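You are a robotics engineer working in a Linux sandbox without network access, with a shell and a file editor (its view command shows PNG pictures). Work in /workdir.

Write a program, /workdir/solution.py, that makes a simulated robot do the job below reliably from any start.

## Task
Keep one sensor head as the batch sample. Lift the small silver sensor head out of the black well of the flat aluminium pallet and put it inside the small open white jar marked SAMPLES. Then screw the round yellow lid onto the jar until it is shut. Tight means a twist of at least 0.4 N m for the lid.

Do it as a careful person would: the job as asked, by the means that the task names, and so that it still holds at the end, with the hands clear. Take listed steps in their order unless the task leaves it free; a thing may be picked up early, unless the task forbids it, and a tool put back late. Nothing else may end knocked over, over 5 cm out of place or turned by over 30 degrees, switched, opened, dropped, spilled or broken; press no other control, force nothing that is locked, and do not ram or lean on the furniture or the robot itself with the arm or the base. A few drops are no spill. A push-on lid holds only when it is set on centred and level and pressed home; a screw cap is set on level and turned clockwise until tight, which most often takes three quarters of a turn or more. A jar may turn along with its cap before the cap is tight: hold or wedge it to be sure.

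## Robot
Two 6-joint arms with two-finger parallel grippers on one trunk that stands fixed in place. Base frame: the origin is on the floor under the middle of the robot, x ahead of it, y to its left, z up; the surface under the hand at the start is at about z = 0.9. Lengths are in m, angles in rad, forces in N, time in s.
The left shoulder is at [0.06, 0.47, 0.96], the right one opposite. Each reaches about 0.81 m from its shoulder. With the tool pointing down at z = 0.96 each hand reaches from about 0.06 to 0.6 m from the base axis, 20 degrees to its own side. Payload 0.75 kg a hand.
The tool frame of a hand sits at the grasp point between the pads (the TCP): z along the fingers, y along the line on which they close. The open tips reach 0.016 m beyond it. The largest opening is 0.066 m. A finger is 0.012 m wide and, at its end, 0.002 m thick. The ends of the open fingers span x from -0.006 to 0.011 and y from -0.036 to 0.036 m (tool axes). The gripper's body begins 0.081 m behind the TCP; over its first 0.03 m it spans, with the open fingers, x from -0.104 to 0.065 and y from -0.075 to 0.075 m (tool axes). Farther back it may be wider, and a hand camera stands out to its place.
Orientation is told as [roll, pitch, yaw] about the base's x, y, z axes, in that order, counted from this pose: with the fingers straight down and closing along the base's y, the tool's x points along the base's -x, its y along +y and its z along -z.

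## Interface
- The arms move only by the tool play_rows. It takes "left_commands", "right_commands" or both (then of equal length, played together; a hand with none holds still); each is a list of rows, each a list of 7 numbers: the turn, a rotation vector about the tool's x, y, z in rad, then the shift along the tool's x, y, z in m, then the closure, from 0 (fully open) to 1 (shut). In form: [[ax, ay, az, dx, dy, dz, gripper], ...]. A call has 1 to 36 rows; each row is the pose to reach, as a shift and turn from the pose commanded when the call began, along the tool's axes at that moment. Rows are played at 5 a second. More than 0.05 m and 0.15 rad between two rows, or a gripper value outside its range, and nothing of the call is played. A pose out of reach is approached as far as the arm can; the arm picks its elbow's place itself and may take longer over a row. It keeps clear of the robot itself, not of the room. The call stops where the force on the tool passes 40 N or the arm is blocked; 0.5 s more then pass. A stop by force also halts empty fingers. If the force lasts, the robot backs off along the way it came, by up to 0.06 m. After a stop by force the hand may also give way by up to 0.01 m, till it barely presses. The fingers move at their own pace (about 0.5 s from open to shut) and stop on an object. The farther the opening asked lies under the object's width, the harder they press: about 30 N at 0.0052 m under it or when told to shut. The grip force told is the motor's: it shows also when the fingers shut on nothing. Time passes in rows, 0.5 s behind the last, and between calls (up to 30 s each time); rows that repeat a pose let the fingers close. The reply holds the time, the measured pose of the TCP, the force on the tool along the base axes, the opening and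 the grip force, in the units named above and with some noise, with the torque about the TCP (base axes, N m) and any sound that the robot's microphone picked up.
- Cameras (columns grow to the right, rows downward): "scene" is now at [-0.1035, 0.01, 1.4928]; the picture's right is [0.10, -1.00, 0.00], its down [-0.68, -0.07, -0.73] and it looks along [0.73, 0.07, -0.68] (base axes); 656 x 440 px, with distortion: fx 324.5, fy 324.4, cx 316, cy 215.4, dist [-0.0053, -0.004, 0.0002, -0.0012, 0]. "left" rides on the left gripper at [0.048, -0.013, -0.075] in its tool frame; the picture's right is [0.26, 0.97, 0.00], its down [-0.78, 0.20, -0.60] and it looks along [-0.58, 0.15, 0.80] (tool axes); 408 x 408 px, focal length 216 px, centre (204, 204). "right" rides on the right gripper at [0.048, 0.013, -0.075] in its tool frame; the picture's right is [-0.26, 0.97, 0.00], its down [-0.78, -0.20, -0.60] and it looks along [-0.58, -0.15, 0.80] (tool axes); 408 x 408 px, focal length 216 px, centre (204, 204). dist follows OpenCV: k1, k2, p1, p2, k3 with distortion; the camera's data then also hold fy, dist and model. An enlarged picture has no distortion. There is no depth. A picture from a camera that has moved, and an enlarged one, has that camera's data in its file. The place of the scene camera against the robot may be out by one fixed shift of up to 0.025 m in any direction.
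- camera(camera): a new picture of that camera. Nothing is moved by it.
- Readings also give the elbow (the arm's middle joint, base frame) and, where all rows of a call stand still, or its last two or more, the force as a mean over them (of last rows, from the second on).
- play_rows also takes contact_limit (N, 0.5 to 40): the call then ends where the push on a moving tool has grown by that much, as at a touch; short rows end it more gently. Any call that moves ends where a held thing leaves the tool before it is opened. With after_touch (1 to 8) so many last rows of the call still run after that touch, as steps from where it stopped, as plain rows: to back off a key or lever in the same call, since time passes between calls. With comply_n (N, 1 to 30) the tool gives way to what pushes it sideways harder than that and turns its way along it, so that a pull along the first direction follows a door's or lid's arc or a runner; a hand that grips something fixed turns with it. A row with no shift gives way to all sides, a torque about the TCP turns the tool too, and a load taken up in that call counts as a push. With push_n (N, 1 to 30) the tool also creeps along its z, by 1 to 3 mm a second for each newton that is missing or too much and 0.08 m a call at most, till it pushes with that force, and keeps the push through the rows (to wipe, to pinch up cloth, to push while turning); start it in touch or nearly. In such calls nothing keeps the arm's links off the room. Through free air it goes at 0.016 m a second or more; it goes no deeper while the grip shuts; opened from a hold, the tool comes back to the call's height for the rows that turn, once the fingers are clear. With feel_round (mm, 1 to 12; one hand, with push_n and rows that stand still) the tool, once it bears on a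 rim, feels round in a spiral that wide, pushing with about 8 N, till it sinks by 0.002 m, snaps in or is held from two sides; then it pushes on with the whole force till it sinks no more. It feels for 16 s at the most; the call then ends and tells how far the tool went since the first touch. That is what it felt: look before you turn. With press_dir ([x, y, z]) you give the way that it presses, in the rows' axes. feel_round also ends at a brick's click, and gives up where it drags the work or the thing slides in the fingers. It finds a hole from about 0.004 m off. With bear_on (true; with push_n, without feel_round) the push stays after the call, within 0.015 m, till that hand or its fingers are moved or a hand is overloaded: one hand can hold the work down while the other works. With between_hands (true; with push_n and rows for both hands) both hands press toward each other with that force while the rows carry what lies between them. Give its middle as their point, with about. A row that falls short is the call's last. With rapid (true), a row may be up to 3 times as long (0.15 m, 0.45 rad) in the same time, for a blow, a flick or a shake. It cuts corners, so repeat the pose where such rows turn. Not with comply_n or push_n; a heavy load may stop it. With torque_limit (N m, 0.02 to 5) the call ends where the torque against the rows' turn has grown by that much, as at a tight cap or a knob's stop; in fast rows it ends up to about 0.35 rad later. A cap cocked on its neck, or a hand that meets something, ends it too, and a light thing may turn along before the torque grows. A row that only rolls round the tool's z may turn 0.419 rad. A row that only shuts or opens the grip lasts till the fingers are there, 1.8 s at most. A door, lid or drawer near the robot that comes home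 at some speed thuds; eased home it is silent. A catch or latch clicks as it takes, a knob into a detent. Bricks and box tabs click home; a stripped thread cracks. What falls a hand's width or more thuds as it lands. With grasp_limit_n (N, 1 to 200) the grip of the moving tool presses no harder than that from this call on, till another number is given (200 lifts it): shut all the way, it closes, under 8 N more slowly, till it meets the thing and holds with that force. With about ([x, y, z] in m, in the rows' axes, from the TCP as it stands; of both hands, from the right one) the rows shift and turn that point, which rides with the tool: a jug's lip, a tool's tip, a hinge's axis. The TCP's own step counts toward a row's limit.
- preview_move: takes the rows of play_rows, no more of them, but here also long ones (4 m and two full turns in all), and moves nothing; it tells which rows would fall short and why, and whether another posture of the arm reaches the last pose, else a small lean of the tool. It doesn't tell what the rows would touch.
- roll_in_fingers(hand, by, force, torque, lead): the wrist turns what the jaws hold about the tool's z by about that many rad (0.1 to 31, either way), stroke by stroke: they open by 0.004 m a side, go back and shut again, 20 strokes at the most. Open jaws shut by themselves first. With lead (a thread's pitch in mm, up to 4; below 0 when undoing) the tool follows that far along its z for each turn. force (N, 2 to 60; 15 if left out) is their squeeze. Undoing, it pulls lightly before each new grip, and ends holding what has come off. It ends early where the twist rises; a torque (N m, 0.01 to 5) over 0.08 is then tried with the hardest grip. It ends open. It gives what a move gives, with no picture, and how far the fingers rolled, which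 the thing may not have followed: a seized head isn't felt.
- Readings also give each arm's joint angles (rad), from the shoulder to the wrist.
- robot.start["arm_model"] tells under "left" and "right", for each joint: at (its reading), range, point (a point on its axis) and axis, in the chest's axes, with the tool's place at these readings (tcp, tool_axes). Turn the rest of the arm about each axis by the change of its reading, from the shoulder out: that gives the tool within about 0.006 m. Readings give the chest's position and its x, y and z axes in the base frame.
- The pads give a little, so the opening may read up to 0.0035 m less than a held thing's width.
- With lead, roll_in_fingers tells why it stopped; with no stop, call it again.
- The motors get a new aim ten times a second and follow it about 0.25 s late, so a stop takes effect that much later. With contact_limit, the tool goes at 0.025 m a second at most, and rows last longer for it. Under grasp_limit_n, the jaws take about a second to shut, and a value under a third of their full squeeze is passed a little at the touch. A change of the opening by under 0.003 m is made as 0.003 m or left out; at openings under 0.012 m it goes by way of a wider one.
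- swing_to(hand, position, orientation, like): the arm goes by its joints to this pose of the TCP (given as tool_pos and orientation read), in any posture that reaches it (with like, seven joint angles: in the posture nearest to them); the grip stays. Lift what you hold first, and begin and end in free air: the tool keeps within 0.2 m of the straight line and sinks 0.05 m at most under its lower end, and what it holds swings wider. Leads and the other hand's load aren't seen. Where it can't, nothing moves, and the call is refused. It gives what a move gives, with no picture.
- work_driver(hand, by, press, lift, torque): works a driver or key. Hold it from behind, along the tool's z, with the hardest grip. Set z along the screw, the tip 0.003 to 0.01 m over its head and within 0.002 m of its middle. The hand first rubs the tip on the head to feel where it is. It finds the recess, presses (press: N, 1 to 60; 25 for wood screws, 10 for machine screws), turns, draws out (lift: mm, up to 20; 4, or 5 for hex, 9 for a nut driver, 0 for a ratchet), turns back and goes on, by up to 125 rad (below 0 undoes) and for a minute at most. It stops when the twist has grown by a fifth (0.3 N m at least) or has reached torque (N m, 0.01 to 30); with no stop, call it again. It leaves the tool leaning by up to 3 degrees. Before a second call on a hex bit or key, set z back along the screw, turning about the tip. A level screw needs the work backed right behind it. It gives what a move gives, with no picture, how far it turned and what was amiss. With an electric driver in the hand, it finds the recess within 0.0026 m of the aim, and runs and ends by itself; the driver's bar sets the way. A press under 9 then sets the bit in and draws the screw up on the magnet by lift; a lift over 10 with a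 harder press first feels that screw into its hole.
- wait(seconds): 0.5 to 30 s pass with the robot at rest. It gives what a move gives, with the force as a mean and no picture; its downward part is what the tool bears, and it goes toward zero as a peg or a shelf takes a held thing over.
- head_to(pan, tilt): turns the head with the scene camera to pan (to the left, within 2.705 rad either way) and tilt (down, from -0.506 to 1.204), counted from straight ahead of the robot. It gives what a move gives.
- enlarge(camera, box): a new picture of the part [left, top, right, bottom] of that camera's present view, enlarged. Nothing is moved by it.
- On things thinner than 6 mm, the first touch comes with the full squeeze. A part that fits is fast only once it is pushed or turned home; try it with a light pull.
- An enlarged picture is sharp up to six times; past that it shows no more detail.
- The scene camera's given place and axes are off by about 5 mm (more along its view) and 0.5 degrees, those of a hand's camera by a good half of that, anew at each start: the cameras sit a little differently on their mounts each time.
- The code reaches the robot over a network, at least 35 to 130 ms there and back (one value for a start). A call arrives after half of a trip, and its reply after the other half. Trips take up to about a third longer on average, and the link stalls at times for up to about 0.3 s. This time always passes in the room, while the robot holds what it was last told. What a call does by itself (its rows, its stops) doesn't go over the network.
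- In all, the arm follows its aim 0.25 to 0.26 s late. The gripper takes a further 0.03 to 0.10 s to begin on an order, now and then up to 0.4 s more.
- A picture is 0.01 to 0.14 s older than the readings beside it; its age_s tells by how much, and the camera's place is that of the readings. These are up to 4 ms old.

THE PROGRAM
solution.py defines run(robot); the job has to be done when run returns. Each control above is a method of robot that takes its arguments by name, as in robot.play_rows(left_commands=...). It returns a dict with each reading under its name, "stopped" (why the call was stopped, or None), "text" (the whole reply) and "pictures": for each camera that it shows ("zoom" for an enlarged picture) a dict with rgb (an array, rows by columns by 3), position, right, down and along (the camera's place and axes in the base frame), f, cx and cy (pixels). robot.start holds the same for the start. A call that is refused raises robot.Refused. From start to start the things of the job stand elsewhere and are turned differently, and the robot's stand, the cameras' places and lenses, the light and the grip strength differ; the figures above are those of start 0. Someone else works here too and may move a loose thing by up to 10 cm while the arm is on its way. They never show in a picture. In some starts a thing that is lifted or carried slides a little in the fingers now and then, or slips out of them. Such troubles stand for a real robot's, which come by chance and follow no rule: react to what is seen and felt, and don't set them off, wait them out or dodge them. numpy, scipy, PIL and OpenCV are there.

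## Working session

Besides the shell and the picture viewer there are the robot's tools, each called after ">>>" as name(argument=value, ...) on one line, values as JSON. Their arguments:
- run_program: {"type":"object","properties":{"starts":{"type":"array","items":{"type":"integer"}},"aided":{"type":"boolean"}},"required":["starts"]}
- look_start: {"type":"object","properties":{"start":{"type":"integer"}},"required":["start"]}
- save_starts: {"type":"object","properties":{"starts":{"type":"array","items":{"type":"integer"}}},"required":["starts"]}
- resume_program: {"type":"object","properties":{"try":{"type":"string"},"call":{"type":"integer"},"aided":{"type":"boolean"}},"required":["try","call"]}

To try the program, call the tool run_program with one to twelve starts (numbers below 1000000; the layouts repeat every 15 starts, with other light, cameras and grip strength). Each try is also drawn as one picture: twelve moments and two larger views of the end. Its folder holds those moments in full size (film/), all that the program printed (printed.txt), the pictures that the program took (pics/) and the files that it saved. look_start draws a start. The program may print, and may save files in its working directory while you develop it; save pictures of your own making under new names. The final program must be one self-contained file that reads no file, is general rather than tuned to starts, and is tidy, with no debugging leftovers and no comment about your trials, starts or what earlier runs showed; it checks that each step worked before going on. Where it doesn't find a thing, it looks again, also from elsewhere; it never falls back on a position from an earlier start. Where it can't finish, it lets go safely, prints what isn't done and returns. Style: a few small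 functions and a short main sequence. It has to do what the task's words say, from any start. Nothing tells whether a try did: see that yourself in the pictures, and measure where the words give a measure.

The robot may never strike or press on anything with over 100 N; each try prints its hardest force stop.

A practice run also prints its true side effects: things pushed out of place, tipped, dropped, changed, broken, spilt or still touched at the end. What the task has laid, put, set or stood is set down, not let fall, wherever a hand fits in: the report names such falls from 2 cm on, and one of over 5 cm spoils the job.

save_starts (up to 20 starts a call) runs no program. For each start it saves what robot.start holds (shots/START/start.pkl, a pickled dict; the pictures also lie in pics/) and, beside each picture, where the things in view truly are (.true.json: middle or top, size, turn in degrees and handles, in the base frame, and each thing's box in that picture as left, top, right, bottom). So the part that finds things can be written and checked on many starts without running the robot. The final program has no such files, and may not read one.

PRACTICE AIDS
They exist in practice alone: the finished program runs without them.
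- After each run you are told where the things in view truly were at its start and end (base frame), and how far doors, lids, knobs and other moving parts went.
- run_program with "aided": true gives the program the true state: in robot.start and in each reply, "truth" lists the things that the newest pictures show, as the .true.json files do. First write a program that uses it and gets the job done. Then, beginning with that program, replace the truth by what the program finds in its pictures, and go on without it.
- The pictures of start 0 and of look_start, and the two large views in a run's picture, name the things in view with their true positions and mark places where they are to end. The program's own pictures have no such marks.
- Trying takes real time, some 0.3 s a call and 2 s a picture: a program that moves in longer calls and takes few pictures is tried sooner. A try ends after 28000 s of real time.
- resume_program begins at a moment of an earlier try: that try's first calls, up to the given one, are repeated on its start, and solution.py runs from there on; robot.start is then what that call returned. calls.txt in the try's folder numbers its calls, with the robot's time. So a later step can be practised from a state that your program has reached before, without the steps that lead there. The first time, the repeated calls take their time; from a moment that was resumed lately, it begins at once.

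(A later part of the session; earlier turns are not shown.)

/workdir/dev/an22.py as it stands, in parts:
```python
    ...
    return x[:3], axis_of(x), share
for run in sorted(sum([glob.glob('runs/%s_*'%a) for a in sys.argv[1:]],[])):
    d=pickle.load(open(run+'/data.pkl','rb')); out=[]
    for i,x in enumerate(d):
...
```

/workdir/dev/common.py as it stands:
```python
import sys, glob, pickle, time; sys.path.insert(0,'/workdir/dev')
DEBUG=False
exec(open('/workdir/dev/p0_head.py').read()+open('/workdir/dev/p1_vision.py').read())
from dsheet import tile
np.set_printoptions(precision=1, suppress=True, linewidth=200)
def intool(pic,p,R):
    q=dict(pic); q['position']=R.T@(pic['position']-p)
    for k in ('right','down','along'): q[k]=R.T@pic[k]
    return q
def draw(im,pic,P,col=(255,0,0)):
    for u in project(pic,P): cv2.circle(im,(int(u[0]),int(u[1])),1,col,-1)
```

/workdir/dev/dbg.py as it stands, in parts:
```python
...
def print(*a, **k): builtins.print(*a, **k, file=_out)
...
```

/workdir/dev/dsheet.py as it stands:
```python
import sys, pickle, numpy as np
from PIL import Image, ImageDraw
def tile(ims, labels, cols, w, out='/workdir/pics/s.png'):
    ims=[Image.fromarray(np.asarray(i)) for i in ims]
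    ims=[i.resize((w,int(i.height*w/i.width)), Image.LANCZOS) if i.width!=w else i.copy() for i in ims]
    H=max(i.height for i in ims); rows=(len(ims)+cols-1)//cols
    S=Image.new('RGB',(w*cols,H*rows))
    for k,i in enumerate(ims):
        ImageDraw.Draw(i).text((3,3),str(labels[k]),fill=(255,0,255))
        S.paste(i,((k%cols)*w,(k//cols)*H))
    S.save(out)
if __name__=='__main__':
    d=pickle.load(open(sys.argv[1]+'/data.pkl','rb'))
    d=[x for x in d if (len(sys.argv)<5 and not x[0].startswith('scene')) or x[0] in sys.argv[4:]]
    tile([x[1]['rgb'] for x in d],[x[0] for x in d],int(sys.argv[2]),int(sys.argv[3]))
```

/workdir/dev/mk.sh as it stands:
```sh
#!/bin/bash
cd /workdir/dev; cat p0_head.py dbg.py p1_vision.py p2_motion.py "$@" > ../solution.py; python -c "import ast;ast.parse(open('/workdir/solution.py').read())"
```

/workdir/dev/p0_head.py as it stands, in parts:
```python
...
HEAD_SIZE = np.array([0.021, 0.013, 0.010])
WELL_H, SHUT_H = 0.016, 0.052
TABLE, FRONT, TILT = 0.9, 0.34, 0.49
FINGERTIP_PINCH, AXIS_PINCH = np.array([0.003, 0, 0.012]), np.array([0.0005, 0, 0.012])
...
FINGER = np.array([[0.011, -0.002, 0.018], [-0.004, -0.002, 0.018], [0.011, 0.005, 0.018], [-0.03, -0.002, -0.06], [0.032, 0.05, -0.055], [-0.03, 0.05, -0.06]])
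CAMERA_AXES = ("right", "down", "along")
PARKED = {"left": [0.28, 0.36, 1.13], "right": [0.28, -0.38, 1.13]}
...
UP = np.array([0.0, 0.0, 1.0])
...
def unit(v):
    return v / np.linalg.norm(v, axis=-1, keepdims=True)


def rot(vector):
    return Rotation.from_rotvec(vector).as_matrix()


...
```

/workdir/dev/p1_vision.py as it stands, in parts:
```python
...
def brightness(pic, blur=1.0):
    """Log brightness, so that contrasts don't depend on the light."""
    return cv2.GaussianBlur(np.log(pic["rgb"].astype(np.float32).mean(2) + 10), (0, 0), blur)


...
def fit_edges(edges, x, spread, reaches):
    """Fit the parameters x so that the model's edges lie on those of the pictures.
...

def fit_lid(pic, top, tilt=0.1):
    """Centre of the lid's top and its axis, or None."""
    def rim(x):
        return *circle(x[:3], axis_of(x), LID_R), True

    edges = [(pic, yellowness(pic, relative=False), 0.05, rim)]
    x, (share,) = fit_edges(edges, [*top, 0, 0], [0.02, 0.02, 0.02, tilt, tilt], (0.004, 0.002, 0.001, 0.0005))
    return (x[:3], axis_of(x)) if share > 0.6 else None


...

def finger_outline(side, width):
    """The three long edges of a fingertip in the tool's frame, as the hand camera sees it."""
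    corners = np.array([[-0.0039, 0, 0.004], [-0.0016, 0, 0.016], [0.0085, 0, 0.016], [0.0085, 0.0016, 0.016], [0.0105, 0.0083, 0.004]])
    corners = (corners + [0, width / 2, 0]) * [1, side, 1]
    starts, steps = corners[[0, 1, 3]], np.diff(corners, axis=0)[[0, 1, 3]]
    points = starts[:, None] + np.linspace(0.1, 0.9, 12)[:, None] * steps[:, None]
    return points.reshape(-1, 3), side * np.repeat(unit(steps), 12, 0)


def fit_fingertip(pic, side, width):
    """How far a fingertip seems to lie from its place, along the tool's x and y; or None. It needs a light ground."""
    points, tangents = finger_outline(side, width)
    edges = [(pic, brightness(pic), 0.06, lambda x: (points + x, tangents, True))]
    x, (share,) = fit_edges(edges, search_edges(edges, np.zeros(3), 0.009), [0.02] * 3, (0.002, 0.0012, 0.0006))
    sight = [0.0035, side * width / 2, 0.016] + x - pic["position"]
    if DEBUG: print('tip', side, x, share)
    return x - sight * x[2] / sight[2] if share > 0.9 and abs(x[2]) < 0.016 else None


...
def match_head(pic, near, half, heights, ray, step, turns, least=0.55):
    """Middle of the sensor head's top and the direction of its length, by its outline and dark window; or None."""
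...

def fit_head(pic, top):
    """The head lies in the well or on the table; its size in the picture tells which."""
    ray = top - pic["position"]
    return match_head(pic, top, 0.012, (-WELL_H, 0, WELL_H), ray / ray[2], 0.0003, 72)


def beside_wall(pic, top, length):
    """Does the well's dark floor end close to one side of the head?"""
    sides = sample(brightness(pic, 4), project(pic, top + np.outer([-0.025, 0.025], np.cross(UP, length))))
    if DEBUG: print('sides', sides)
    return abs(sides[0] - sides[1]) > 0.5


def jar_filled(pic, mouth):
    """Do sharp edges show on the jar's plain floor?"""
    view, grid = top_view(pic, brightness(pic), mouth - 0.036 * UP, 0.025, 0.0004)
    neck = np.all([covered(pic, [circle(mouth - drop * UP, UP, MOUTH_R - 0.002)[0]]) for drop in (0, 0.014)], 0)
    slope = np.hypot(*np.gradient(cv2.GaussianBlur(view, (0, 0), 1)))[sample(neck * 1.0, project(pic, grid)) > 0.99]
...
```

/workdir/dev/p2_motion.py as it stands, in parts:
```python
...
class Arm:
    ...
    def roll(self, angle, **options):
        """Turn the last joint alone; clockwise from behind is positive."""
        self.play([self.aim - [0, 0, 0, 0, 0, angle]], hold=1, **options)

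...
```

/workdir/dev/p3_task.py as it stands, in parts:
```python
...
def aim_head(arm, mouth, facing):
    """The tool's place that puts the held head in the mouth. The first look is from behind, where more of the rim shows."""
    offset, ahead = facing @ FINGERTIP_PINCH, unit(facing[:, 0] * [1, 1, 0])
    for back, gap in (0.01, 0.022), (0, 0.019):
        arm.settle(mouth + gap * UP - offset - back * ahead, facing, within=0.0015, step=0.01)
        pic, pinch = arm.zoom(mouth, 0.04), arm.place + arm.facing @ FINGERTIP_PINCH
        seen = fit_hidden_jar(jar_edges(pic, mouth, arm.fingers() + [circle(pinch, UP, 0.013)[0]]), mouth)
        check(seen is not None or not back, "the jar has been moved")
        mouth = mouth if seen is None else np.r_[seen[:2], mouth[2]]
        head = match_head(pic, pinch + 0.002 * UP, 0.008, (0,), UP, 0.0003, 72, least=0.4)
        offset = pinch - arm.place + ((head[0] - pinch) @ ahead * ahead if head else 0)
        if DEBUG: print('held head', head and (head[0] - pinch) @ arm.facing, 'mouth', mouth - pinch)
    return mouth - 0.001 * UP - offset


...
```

View /workdir/pics/s.png

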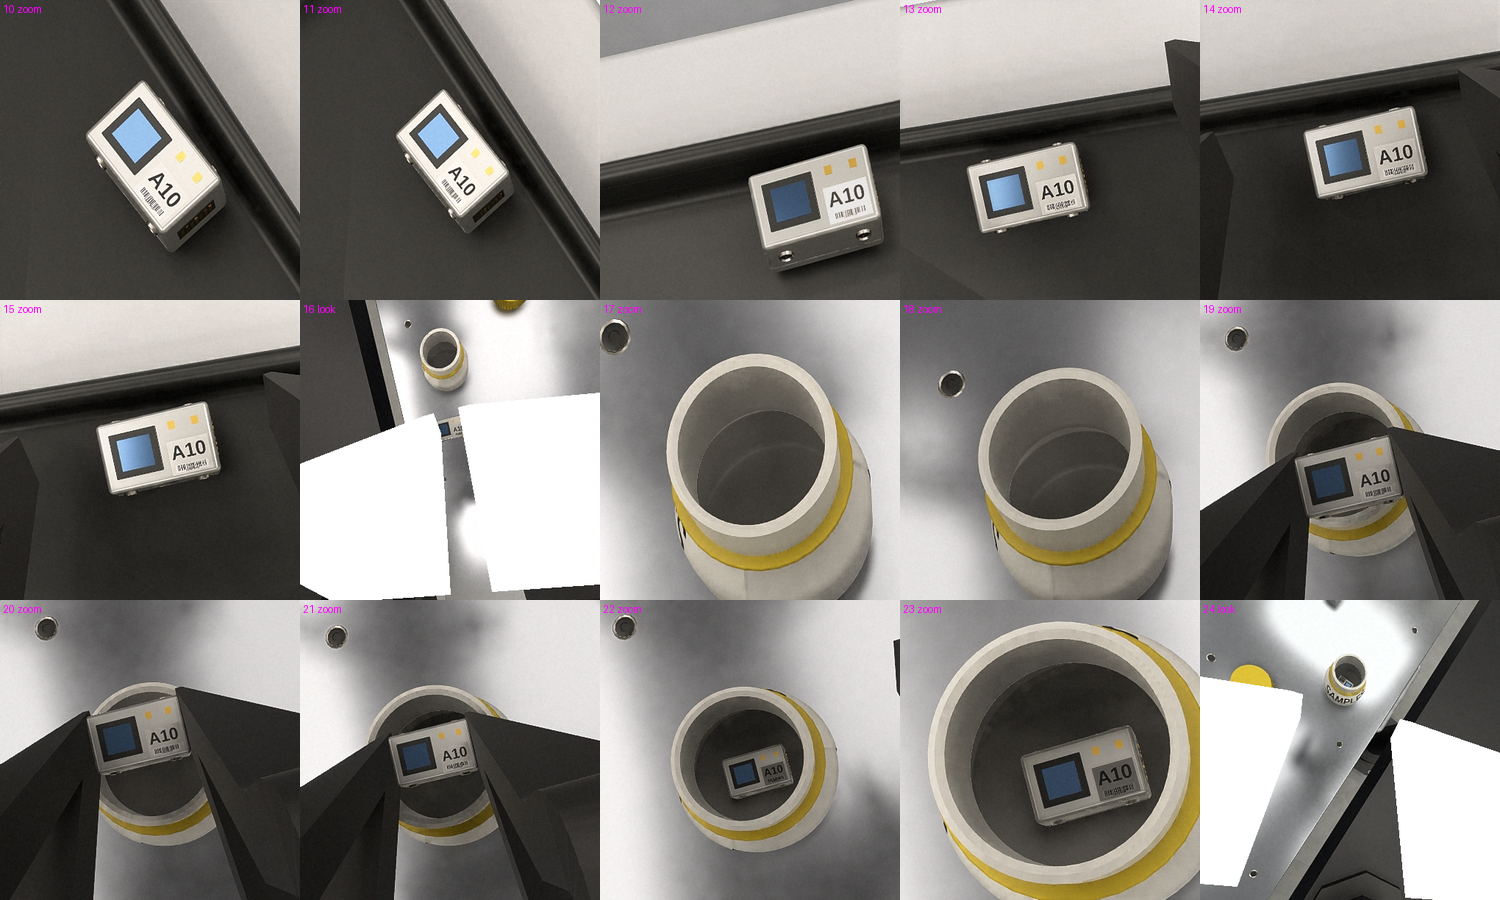

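```bash
cd /workdir; cat > dev/an23.py <<'E'
import sys,pickle,re; sys.path.insert(0,'/workdir/dev')
from common import *
def rect(size,off=0):
    c=np.array([[1,1,0],[-1,1,0],[-1,-1,0],[1,-1,0]])*np.r_[size,0]/2
    st=np.roll(c,-1,0)-c
    P=(c[:,None]+np.linspace(.2,.8,10)[:,None]*st[:,None]).reshape(-1,3)+[off,0,0]
    return P,np.repeat(unit(st),10,0)
def refine(pic,top,length,which):
    lin=np.exp(brightness(pic)); lin/=np.percentile(lin,99)
    def m(size,off,sign):
        P,Tn=rect(size,off)
        def model(x):
            R=rot(x[3]*UP); return x[:3]+P@R.T, sign*Tn@R.T, True
        return model
    edges=[(pic,lin,0.05,m([0.0205,0.0125],0,1)),(pic,lin,0.05,m([0.0090,0.0084],-0.0041,-1))]
    edges=[edges[i] for i in which]
    x,sh=fit_edges(edges,[*top,np.arctan2(length[1],length[0])],[0.02,0.02,0.02,0.3],(0.0012,0.0008,0.0004))
    return x,sh,edges
ims=[];lab=[]
for run in sorted(sum([glob.glob('runs/%s_*'%a) for a in sys.argv[1:]],[])):
    d=pickle.load(open(run+'/data.pkl','rb')); out=[]
    for i,x in enumerate(d[:40]):
        if x[0]!='zoom' or x[2]['arm']!='right' or x[2]['width']<0.03: continue
        pic,e=x[1],x[2]
        if not 0.91<e['near'][2]<0.94 or e['near'][0]<0.42: continue
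        f=fit_head(pic,e['near'])
        if not f: continue
        r=[refine(pic,*f,w) for w in ([0],[1],[0,1])]
        out.append(f"d{1000*(pic['position'][2]-f[0][2]):.0f} z{1000*(f[0][2]-.9):.0f} "+' '.join(f"{1000*(q[0][2]-.9):.1f}({min(q[1]):.1f})" for q in r))
        if len(out)==3:
            im=pic['rgb'].copy()
            for ed in r[2][2]: draw(im,pic,ed[3](r[2][0])[0])
            ims.append(im); lab.append(run[5:])
        if len(out)==4: break
    print(run[5:], *out, sep=' | ')
tile(ims[:8],lab,4,380)
E
python dev/an23.py 024 026 022
```

```text
022_start17
022_start19 | d161 z27 26.2(1.0) 26.2(1.0) 26.7(1.0) | d163 z27 29.8(0.9) 25.2(1.0) 26.6(0.8) | d159 z28 26.9(1.0) 25.4(1.0) 26.7(1.0) | d164 z28 29.1(0.9) 24.8(1.0) 28.9(0.8)
022_start30
022_start31 | d177 z9 15.9(0.8) 15.4(1.0) 16.4(0.9) | d110 z25 23.2(1.0) 20.7(1.0) 22.7(1.0)
022_start32 | d154 z31 32.3(1.0) 32.7(1.0) 32.4(1.0) | d159 z31 33.6(0.9) 32.5(1.0) 33.4(1.0) | d140 z31 33.2(1.0) 31.0(1.0) 32.8(1.0) | d113 z31 33.4(1.0) 31.7(1.0) 33.1(1.0)
022_start33 | d139 z30 26.8(1.0) 25.4(1.0) 26.7(1.0) | d182 z14 24.4(0.9) 22.7(1.0) 24.0(0.9) | d119 z30 29.1(1.0) 26.2(1.0) 28.5(1.0) | d111 z30 28.9(1.0) 26.3(1.0) 28.4(1.0)
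022_start34
022_start35 | d162 z22 19.9(1.0) 18.5(1.0) 20.0(1.0) | d163 z22 18.1(1.0) 16.2(1.0) 17.9(1.0) | d138 z22 22.6(1.0) 18.9(1.0) 21.8(1.0) | d114 z22 22.4(1.0) 19.4(1.0) 22.0(1.0)
024_start32 | d154 z31 32.7(1.0) 33.2(1.0) 32.6(1.0) | d160 z31 33.5(0.9) 32.4(1.0) 33.4(1.0) | d160 z33 33.8(1.0) 34.4(1.0) 34.9(0.8) | d144 z33 36.4(1.0) 34.7(1.0) 35.6(0.8)
024_start33 | d141 z31 26.6(1.0) 25.4(1.0) 26.6(1.0) | d175 z15 24.2(1.0) 23.1(1.0) 24.0(0.9) | d120 z31 29.3(1.0) 26.2(1.0) 28.5(0.9) | d114 z31 29.5(1.0) 26.6(1.0) 28.9(1.0)
024_start36
024_start37 | d159 z30 25.9(1.0) 26.7(1.0) 27.0(0.8) | d159 z30 29.0(0.9) 24.6(1.0) 25.8(0.8) | d138 z30 29.6(1.0) 26.4(1.0) 29.0(1.0) | d112 z30 29.8(1.0) 27.2(1.0) 29.3(1.0)
024_start38 | d147 z23 20.8(1.0) 20.9(1.0) 20.9(0.9) | d165 z23 28.5(0.9) 23.8(1.0) 24.6(0.8) | d138 z23 25.4(0.9) 22.1(1.0) 24.7(1.0) | d106 z23 25.1(1.0) 23.5(1.0) 24.6(1.0)
024_start39 | d153 z25 28.2(0.9) 26.5(1.0) 26.9(0.8) | d158 z25 27.9(0.8) 25.7(1.0) 27.0(0.9) | d135 z25 28.3(1.0) 25.1(1.0) 27.7(1.0) | d110 z25 28.2(1.0) 25.8(1.0) 27.7(1.0)
024_start40 | d157 z24 24.5(0.9) 19.4(1.0) 22.8(0.8) | d132 z24 25.7(1.0) 21.5(1.0) 25.1(0.9) | d104 z24 25.2(0.9) 21.6(1.0) 24.9(0.7)
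024_start41 | d175 z6 14.7(0.8) 11.3(1.0) 13.0(0.8) | d128 z6 2.4(0.6) 15.4(1.0) 17.8(1.0) | d110 z22 19.8(1.0) 16.7(1.0) 19.3(1.0)
026_start32 | d152 z31 31.9(1.0) 32.7(1.0) 32.7(1.0) | d152 z31 32.4(1.0) 32.8(1.0) 32.8(1.0) | d163 z15 25.9(0.9) 25.2(1.0) 25.6(0.7) | d135 z15 23.4(0.9) 22.1(1.0) 22.3(0.9)
```

View /workdir/pics/s.png

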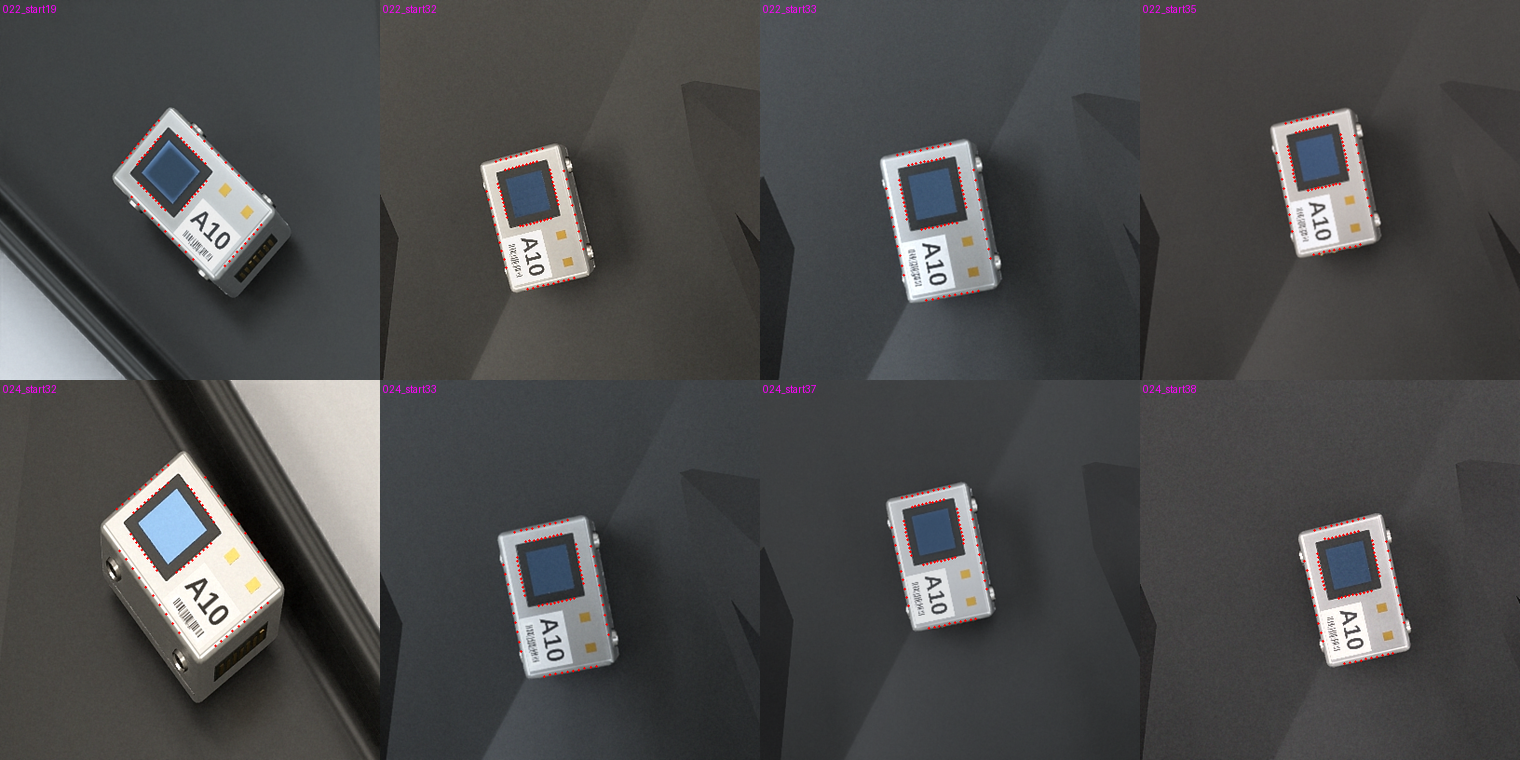

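```bash
cd /workdir; python - <<'E'
s=open('dev/p1_vision.py').read()
s=s.replace('''def fit_lid(''','''def lines(starts, ends):
    """Points and tangents of straight edges."""
    points = np.linspace(starts, ends, 16, axis=1)[:, 2:-2]
    return points.reshape(-1, 3), np.repeat(unit(ends - starts), 12, 0)


def fit_lid(''')
a=s.index('def finger_outline('); b=s.index('def fit_fingertip(')
s=s[:a]+s[b:]
s=s.replace('''    points, tangents = finger_outline(side, width)
    edges = [(pic, brightness(pic), 0.06, lambda x: (points + x, tangents, True))]
''','''    corners = (FINGERTIP + [0, width / 2, 0]) * [1, side, 1]
    points, tangents = lines(corners[[0, 1, 3]], corners[[1, 2, 4]])
    edges = [(pic, brightness(pic), 0.06, lambda x: (points + x, side * tangents, True))]
''')
a=s.index('def fit_head('); b=s.index('def beside_wall(')
s=s[:a]+'''def fit_head(pic, top):
    """The same from close by, where the size of the window in the picture tells the head's height."""
    def window(x):
        corners = x[:3] + WINDOW @ rot(x[3] * UP).T
        return *lines(corners, np.roll(corners, 1, 0)), True

    ray, light = top - pic["position"], np.exp(brightness(pic))
    found = match_head(pic, top, 0.012, (-WELL_H, 0, WELL_H), ray / ray[2], 0.0004, 36, least=0.4)
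    if found is None:
        return None
    x, (share,) = fit_edges([(pic, light / np.percentile(light, 99), 0.05, window)], [*found[0], np.arctan2(*found[1][1::-1])],
                            [0.02, 0.02, 0.02, 0.3], (0.0012, 0.0008, 0.0004))
    if DEBUG: print('window share', share)
    return (x[:3], rot(x[3] * UP)[:, 0]) if share > 0.8 else None


'''+s[b:]
open('dev/p1_vision.py','w').write(s)
s=open('dev/p0_head.py').read()
s=s.replace('WELL_H, SHUT_H','WINDOW = np.array([[0.35, 4.15, 0], [-8.55, 4.15, 0], [-8.55, -4.15, 0], [0.35, -4.15, 0]]) / 1000\nWELL_H, SHUT_H')
s=s.replace('CAMERA_AXES =','FINGERTIP = np.array([[-3.9, 0, 4], [-1.6, 0, 16], [8.5, 0, 16], [8.5, 1.6, 16], [10.5, 8.3, 4]]) / 1000\nCAMERA_AXES =')
open('dev/p0_head.py','w').write(s)
s=open('dev/p3_task.py').read()
s=s.replace("match_head(pic, pinch + 0.002 * UP, 0.008, (0,), UP, 0.0003, 72, least=0.4)","fit_head(pic, pinch + 0.002 * UP)")
open('dev/p3_task.py','w').write(s)
E
cat > dev/an23.py <<'E'
import sys,pickle,re; sys.path.insert(0,'/workdir/dev')
from common import *
for run in sorted(sum([glob.glob('runs/%s_*'%a) for a in sys.argv[1:]],[])):
    d=pickle.load(open(run+'/data.pkl','rb')); out=[]; n=0
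    for i,x in enumerate(d[:45]):
        if x[0]!='zoom' or x[2]['arm']!='right': continue
        pic,e=x[1],x[2]; pinch=e['place']+e['facing']@FINGERTIP_PINCH
        if 0.008<e['width']<0.023 and np.linalg.norm((pinch-e['near'])[:2])<0.014 and pinch[2]-e['near'][2]>0.008:
            f=fit_head(pic,pinch+0.002*UP); out.append(f"H {f and (f[0]-pinch)*1000}")
        elif 0.91<e['near'][2]<0.94 and e['near'][0]>0.42 and e['width']>0.03 and n<4:
            t=time.time(); f=fit_head(pic,e['near']); n+=1; out.append(f"{f and 1000*(f[0]-e['near'])}")
    print(run[5:], *out[:7], sep=' | ')
print(time.time()-t)
E
python dev/an23.py 024 026 023| sed 's/  */ /g; s/\[ /[/g'
```

```text
023_start17 | [-0.1 -1. 2.2] | [-0.5 2.1 -0. ] | [-7.5 -1.4 -1.8] | [0.2 -0.2 -1.2] | H [-0.1 0.4 2.9] | H [0.1 0.4 3.1] | H [0. 0.4 2.3]
023_start19 | [0.3 0.3 0.5] | [0.5 2.2 -1.2] | [-3.6 0.6 -1.4] | [-0.8 -0.4 -0.7] | H [0.1 1. 3.4] | H [0.1 1. 3.6]
023_start30 | [-0. 0. -0.2] | [-0.9 1. 2.6] | [1.7 -2.4 0.2] | [0.1 -0.3 0.8] | H [-0.1 0. 3.4] | H [-0.1 0.1 3.4] | H [-0. 0.1 3.4]
023_start32 | [-0.5 -1.5 2.6] | [-1. 1.4 1.1] | [-7. -1. -1.1] | [0.2 -0.6 -0.2] | H [0.1 -1.5 2.9] | H [0.2 -1.6 3. ] | H [0.1 -1.6 3. ]
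023_start33 | [-2.2 -5.6 11.1] | [1. 3.1 -7.8] | [-2.4 -3.3 11.4] | [0.8 0.1 11.5] | H [0.1 1.6 1.3] | H [-0. 1.5 1.1] | H [0.1 1.5 1.2]
023_start35 | [0.9 1.1 -1.6] | [-0.6 0.2 -3.6] | [-0.9 1.8 -1.5] | [-0.2 0.3 -1.5] | H [-0.2 0.8 2.3] | H [-0.1 0.8 2.5] | H [-0.2 0.7 2.4]
024_start32 | [-0.8 -1.8 3.9] | [-0.5 1. 3.2] | None | [-1.2 -1.4 3.6]
024_start33 | [-2.4 -6.4 12.4] | [0.9 1.9 -5.6] | [-1.7 -3.7 12.9] | [-0.2 -0.2 -2.7] | H [-0.1 0.5 -2.9] | H [-0.2 0.6 -3.4]
024_start36 | H [-0.4 -1.7 1.9] | H [-0.4 -1.7 2. ]
024_start37 | [-2.8 -6.3 14.2] | [0.9 2.4 -4. ] | [-1.9 2. -2.2] | [-0.1 -0. -1.8] | H [-0.1 0.6 2.2] | H [-0. 0.7 2.1]
024_start38 | [0.4 0.3 0.1] | [-1.2 0.1 3.2] | [2.6 -3.7 1.2] | [-0.3 0.3 2.1] | H [-0. 0. 3.6] | H [-0. -0. 3.5]
024_start39 | [-0.6 -1.1 3.1] | [0.5 1.3 2.3] | [-4.4 -2. 1.5] | [0.1 -0.2 1.8] | H [-0. -0.2 1.9] | H [-0.1 -0.3 1.8]
024_start40 | [-0.1 0.7 -3.3] | [-0.3 0.2 -1.6] | [0.1 0.4 -1.6] | H [-0.5 -0.2 2. ] | H [-0.6 -0.1 1.8]
024_start41 | [-0.4 -1.6 -8.4] | [-0.3 0.6 -4.9] | [-0.1 -0.3 -3.5] | H [0.4 1.9 -4.1] | H [0.4 1.9 -4.2]
026_start32 | [-1. -1.9 3.3] | [-0.5 -1.6 3.2] | [-7.8 -8.1 -4.2] | [-6.4 5. 8.6] | H [0.3 -2.1 3.5] | H [0.4 -2.1 3.9]
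0.5266473293304443
```

```bash
cd /workdir; dev/mk.sh p3_task.py; cp dev/p1_vision.py dev/p1_c.py; cp dev/p2_motion.py dev/p2_c.py; cp dev/p3_task.py dev/p3_c.py
```

```text
(no output)
```

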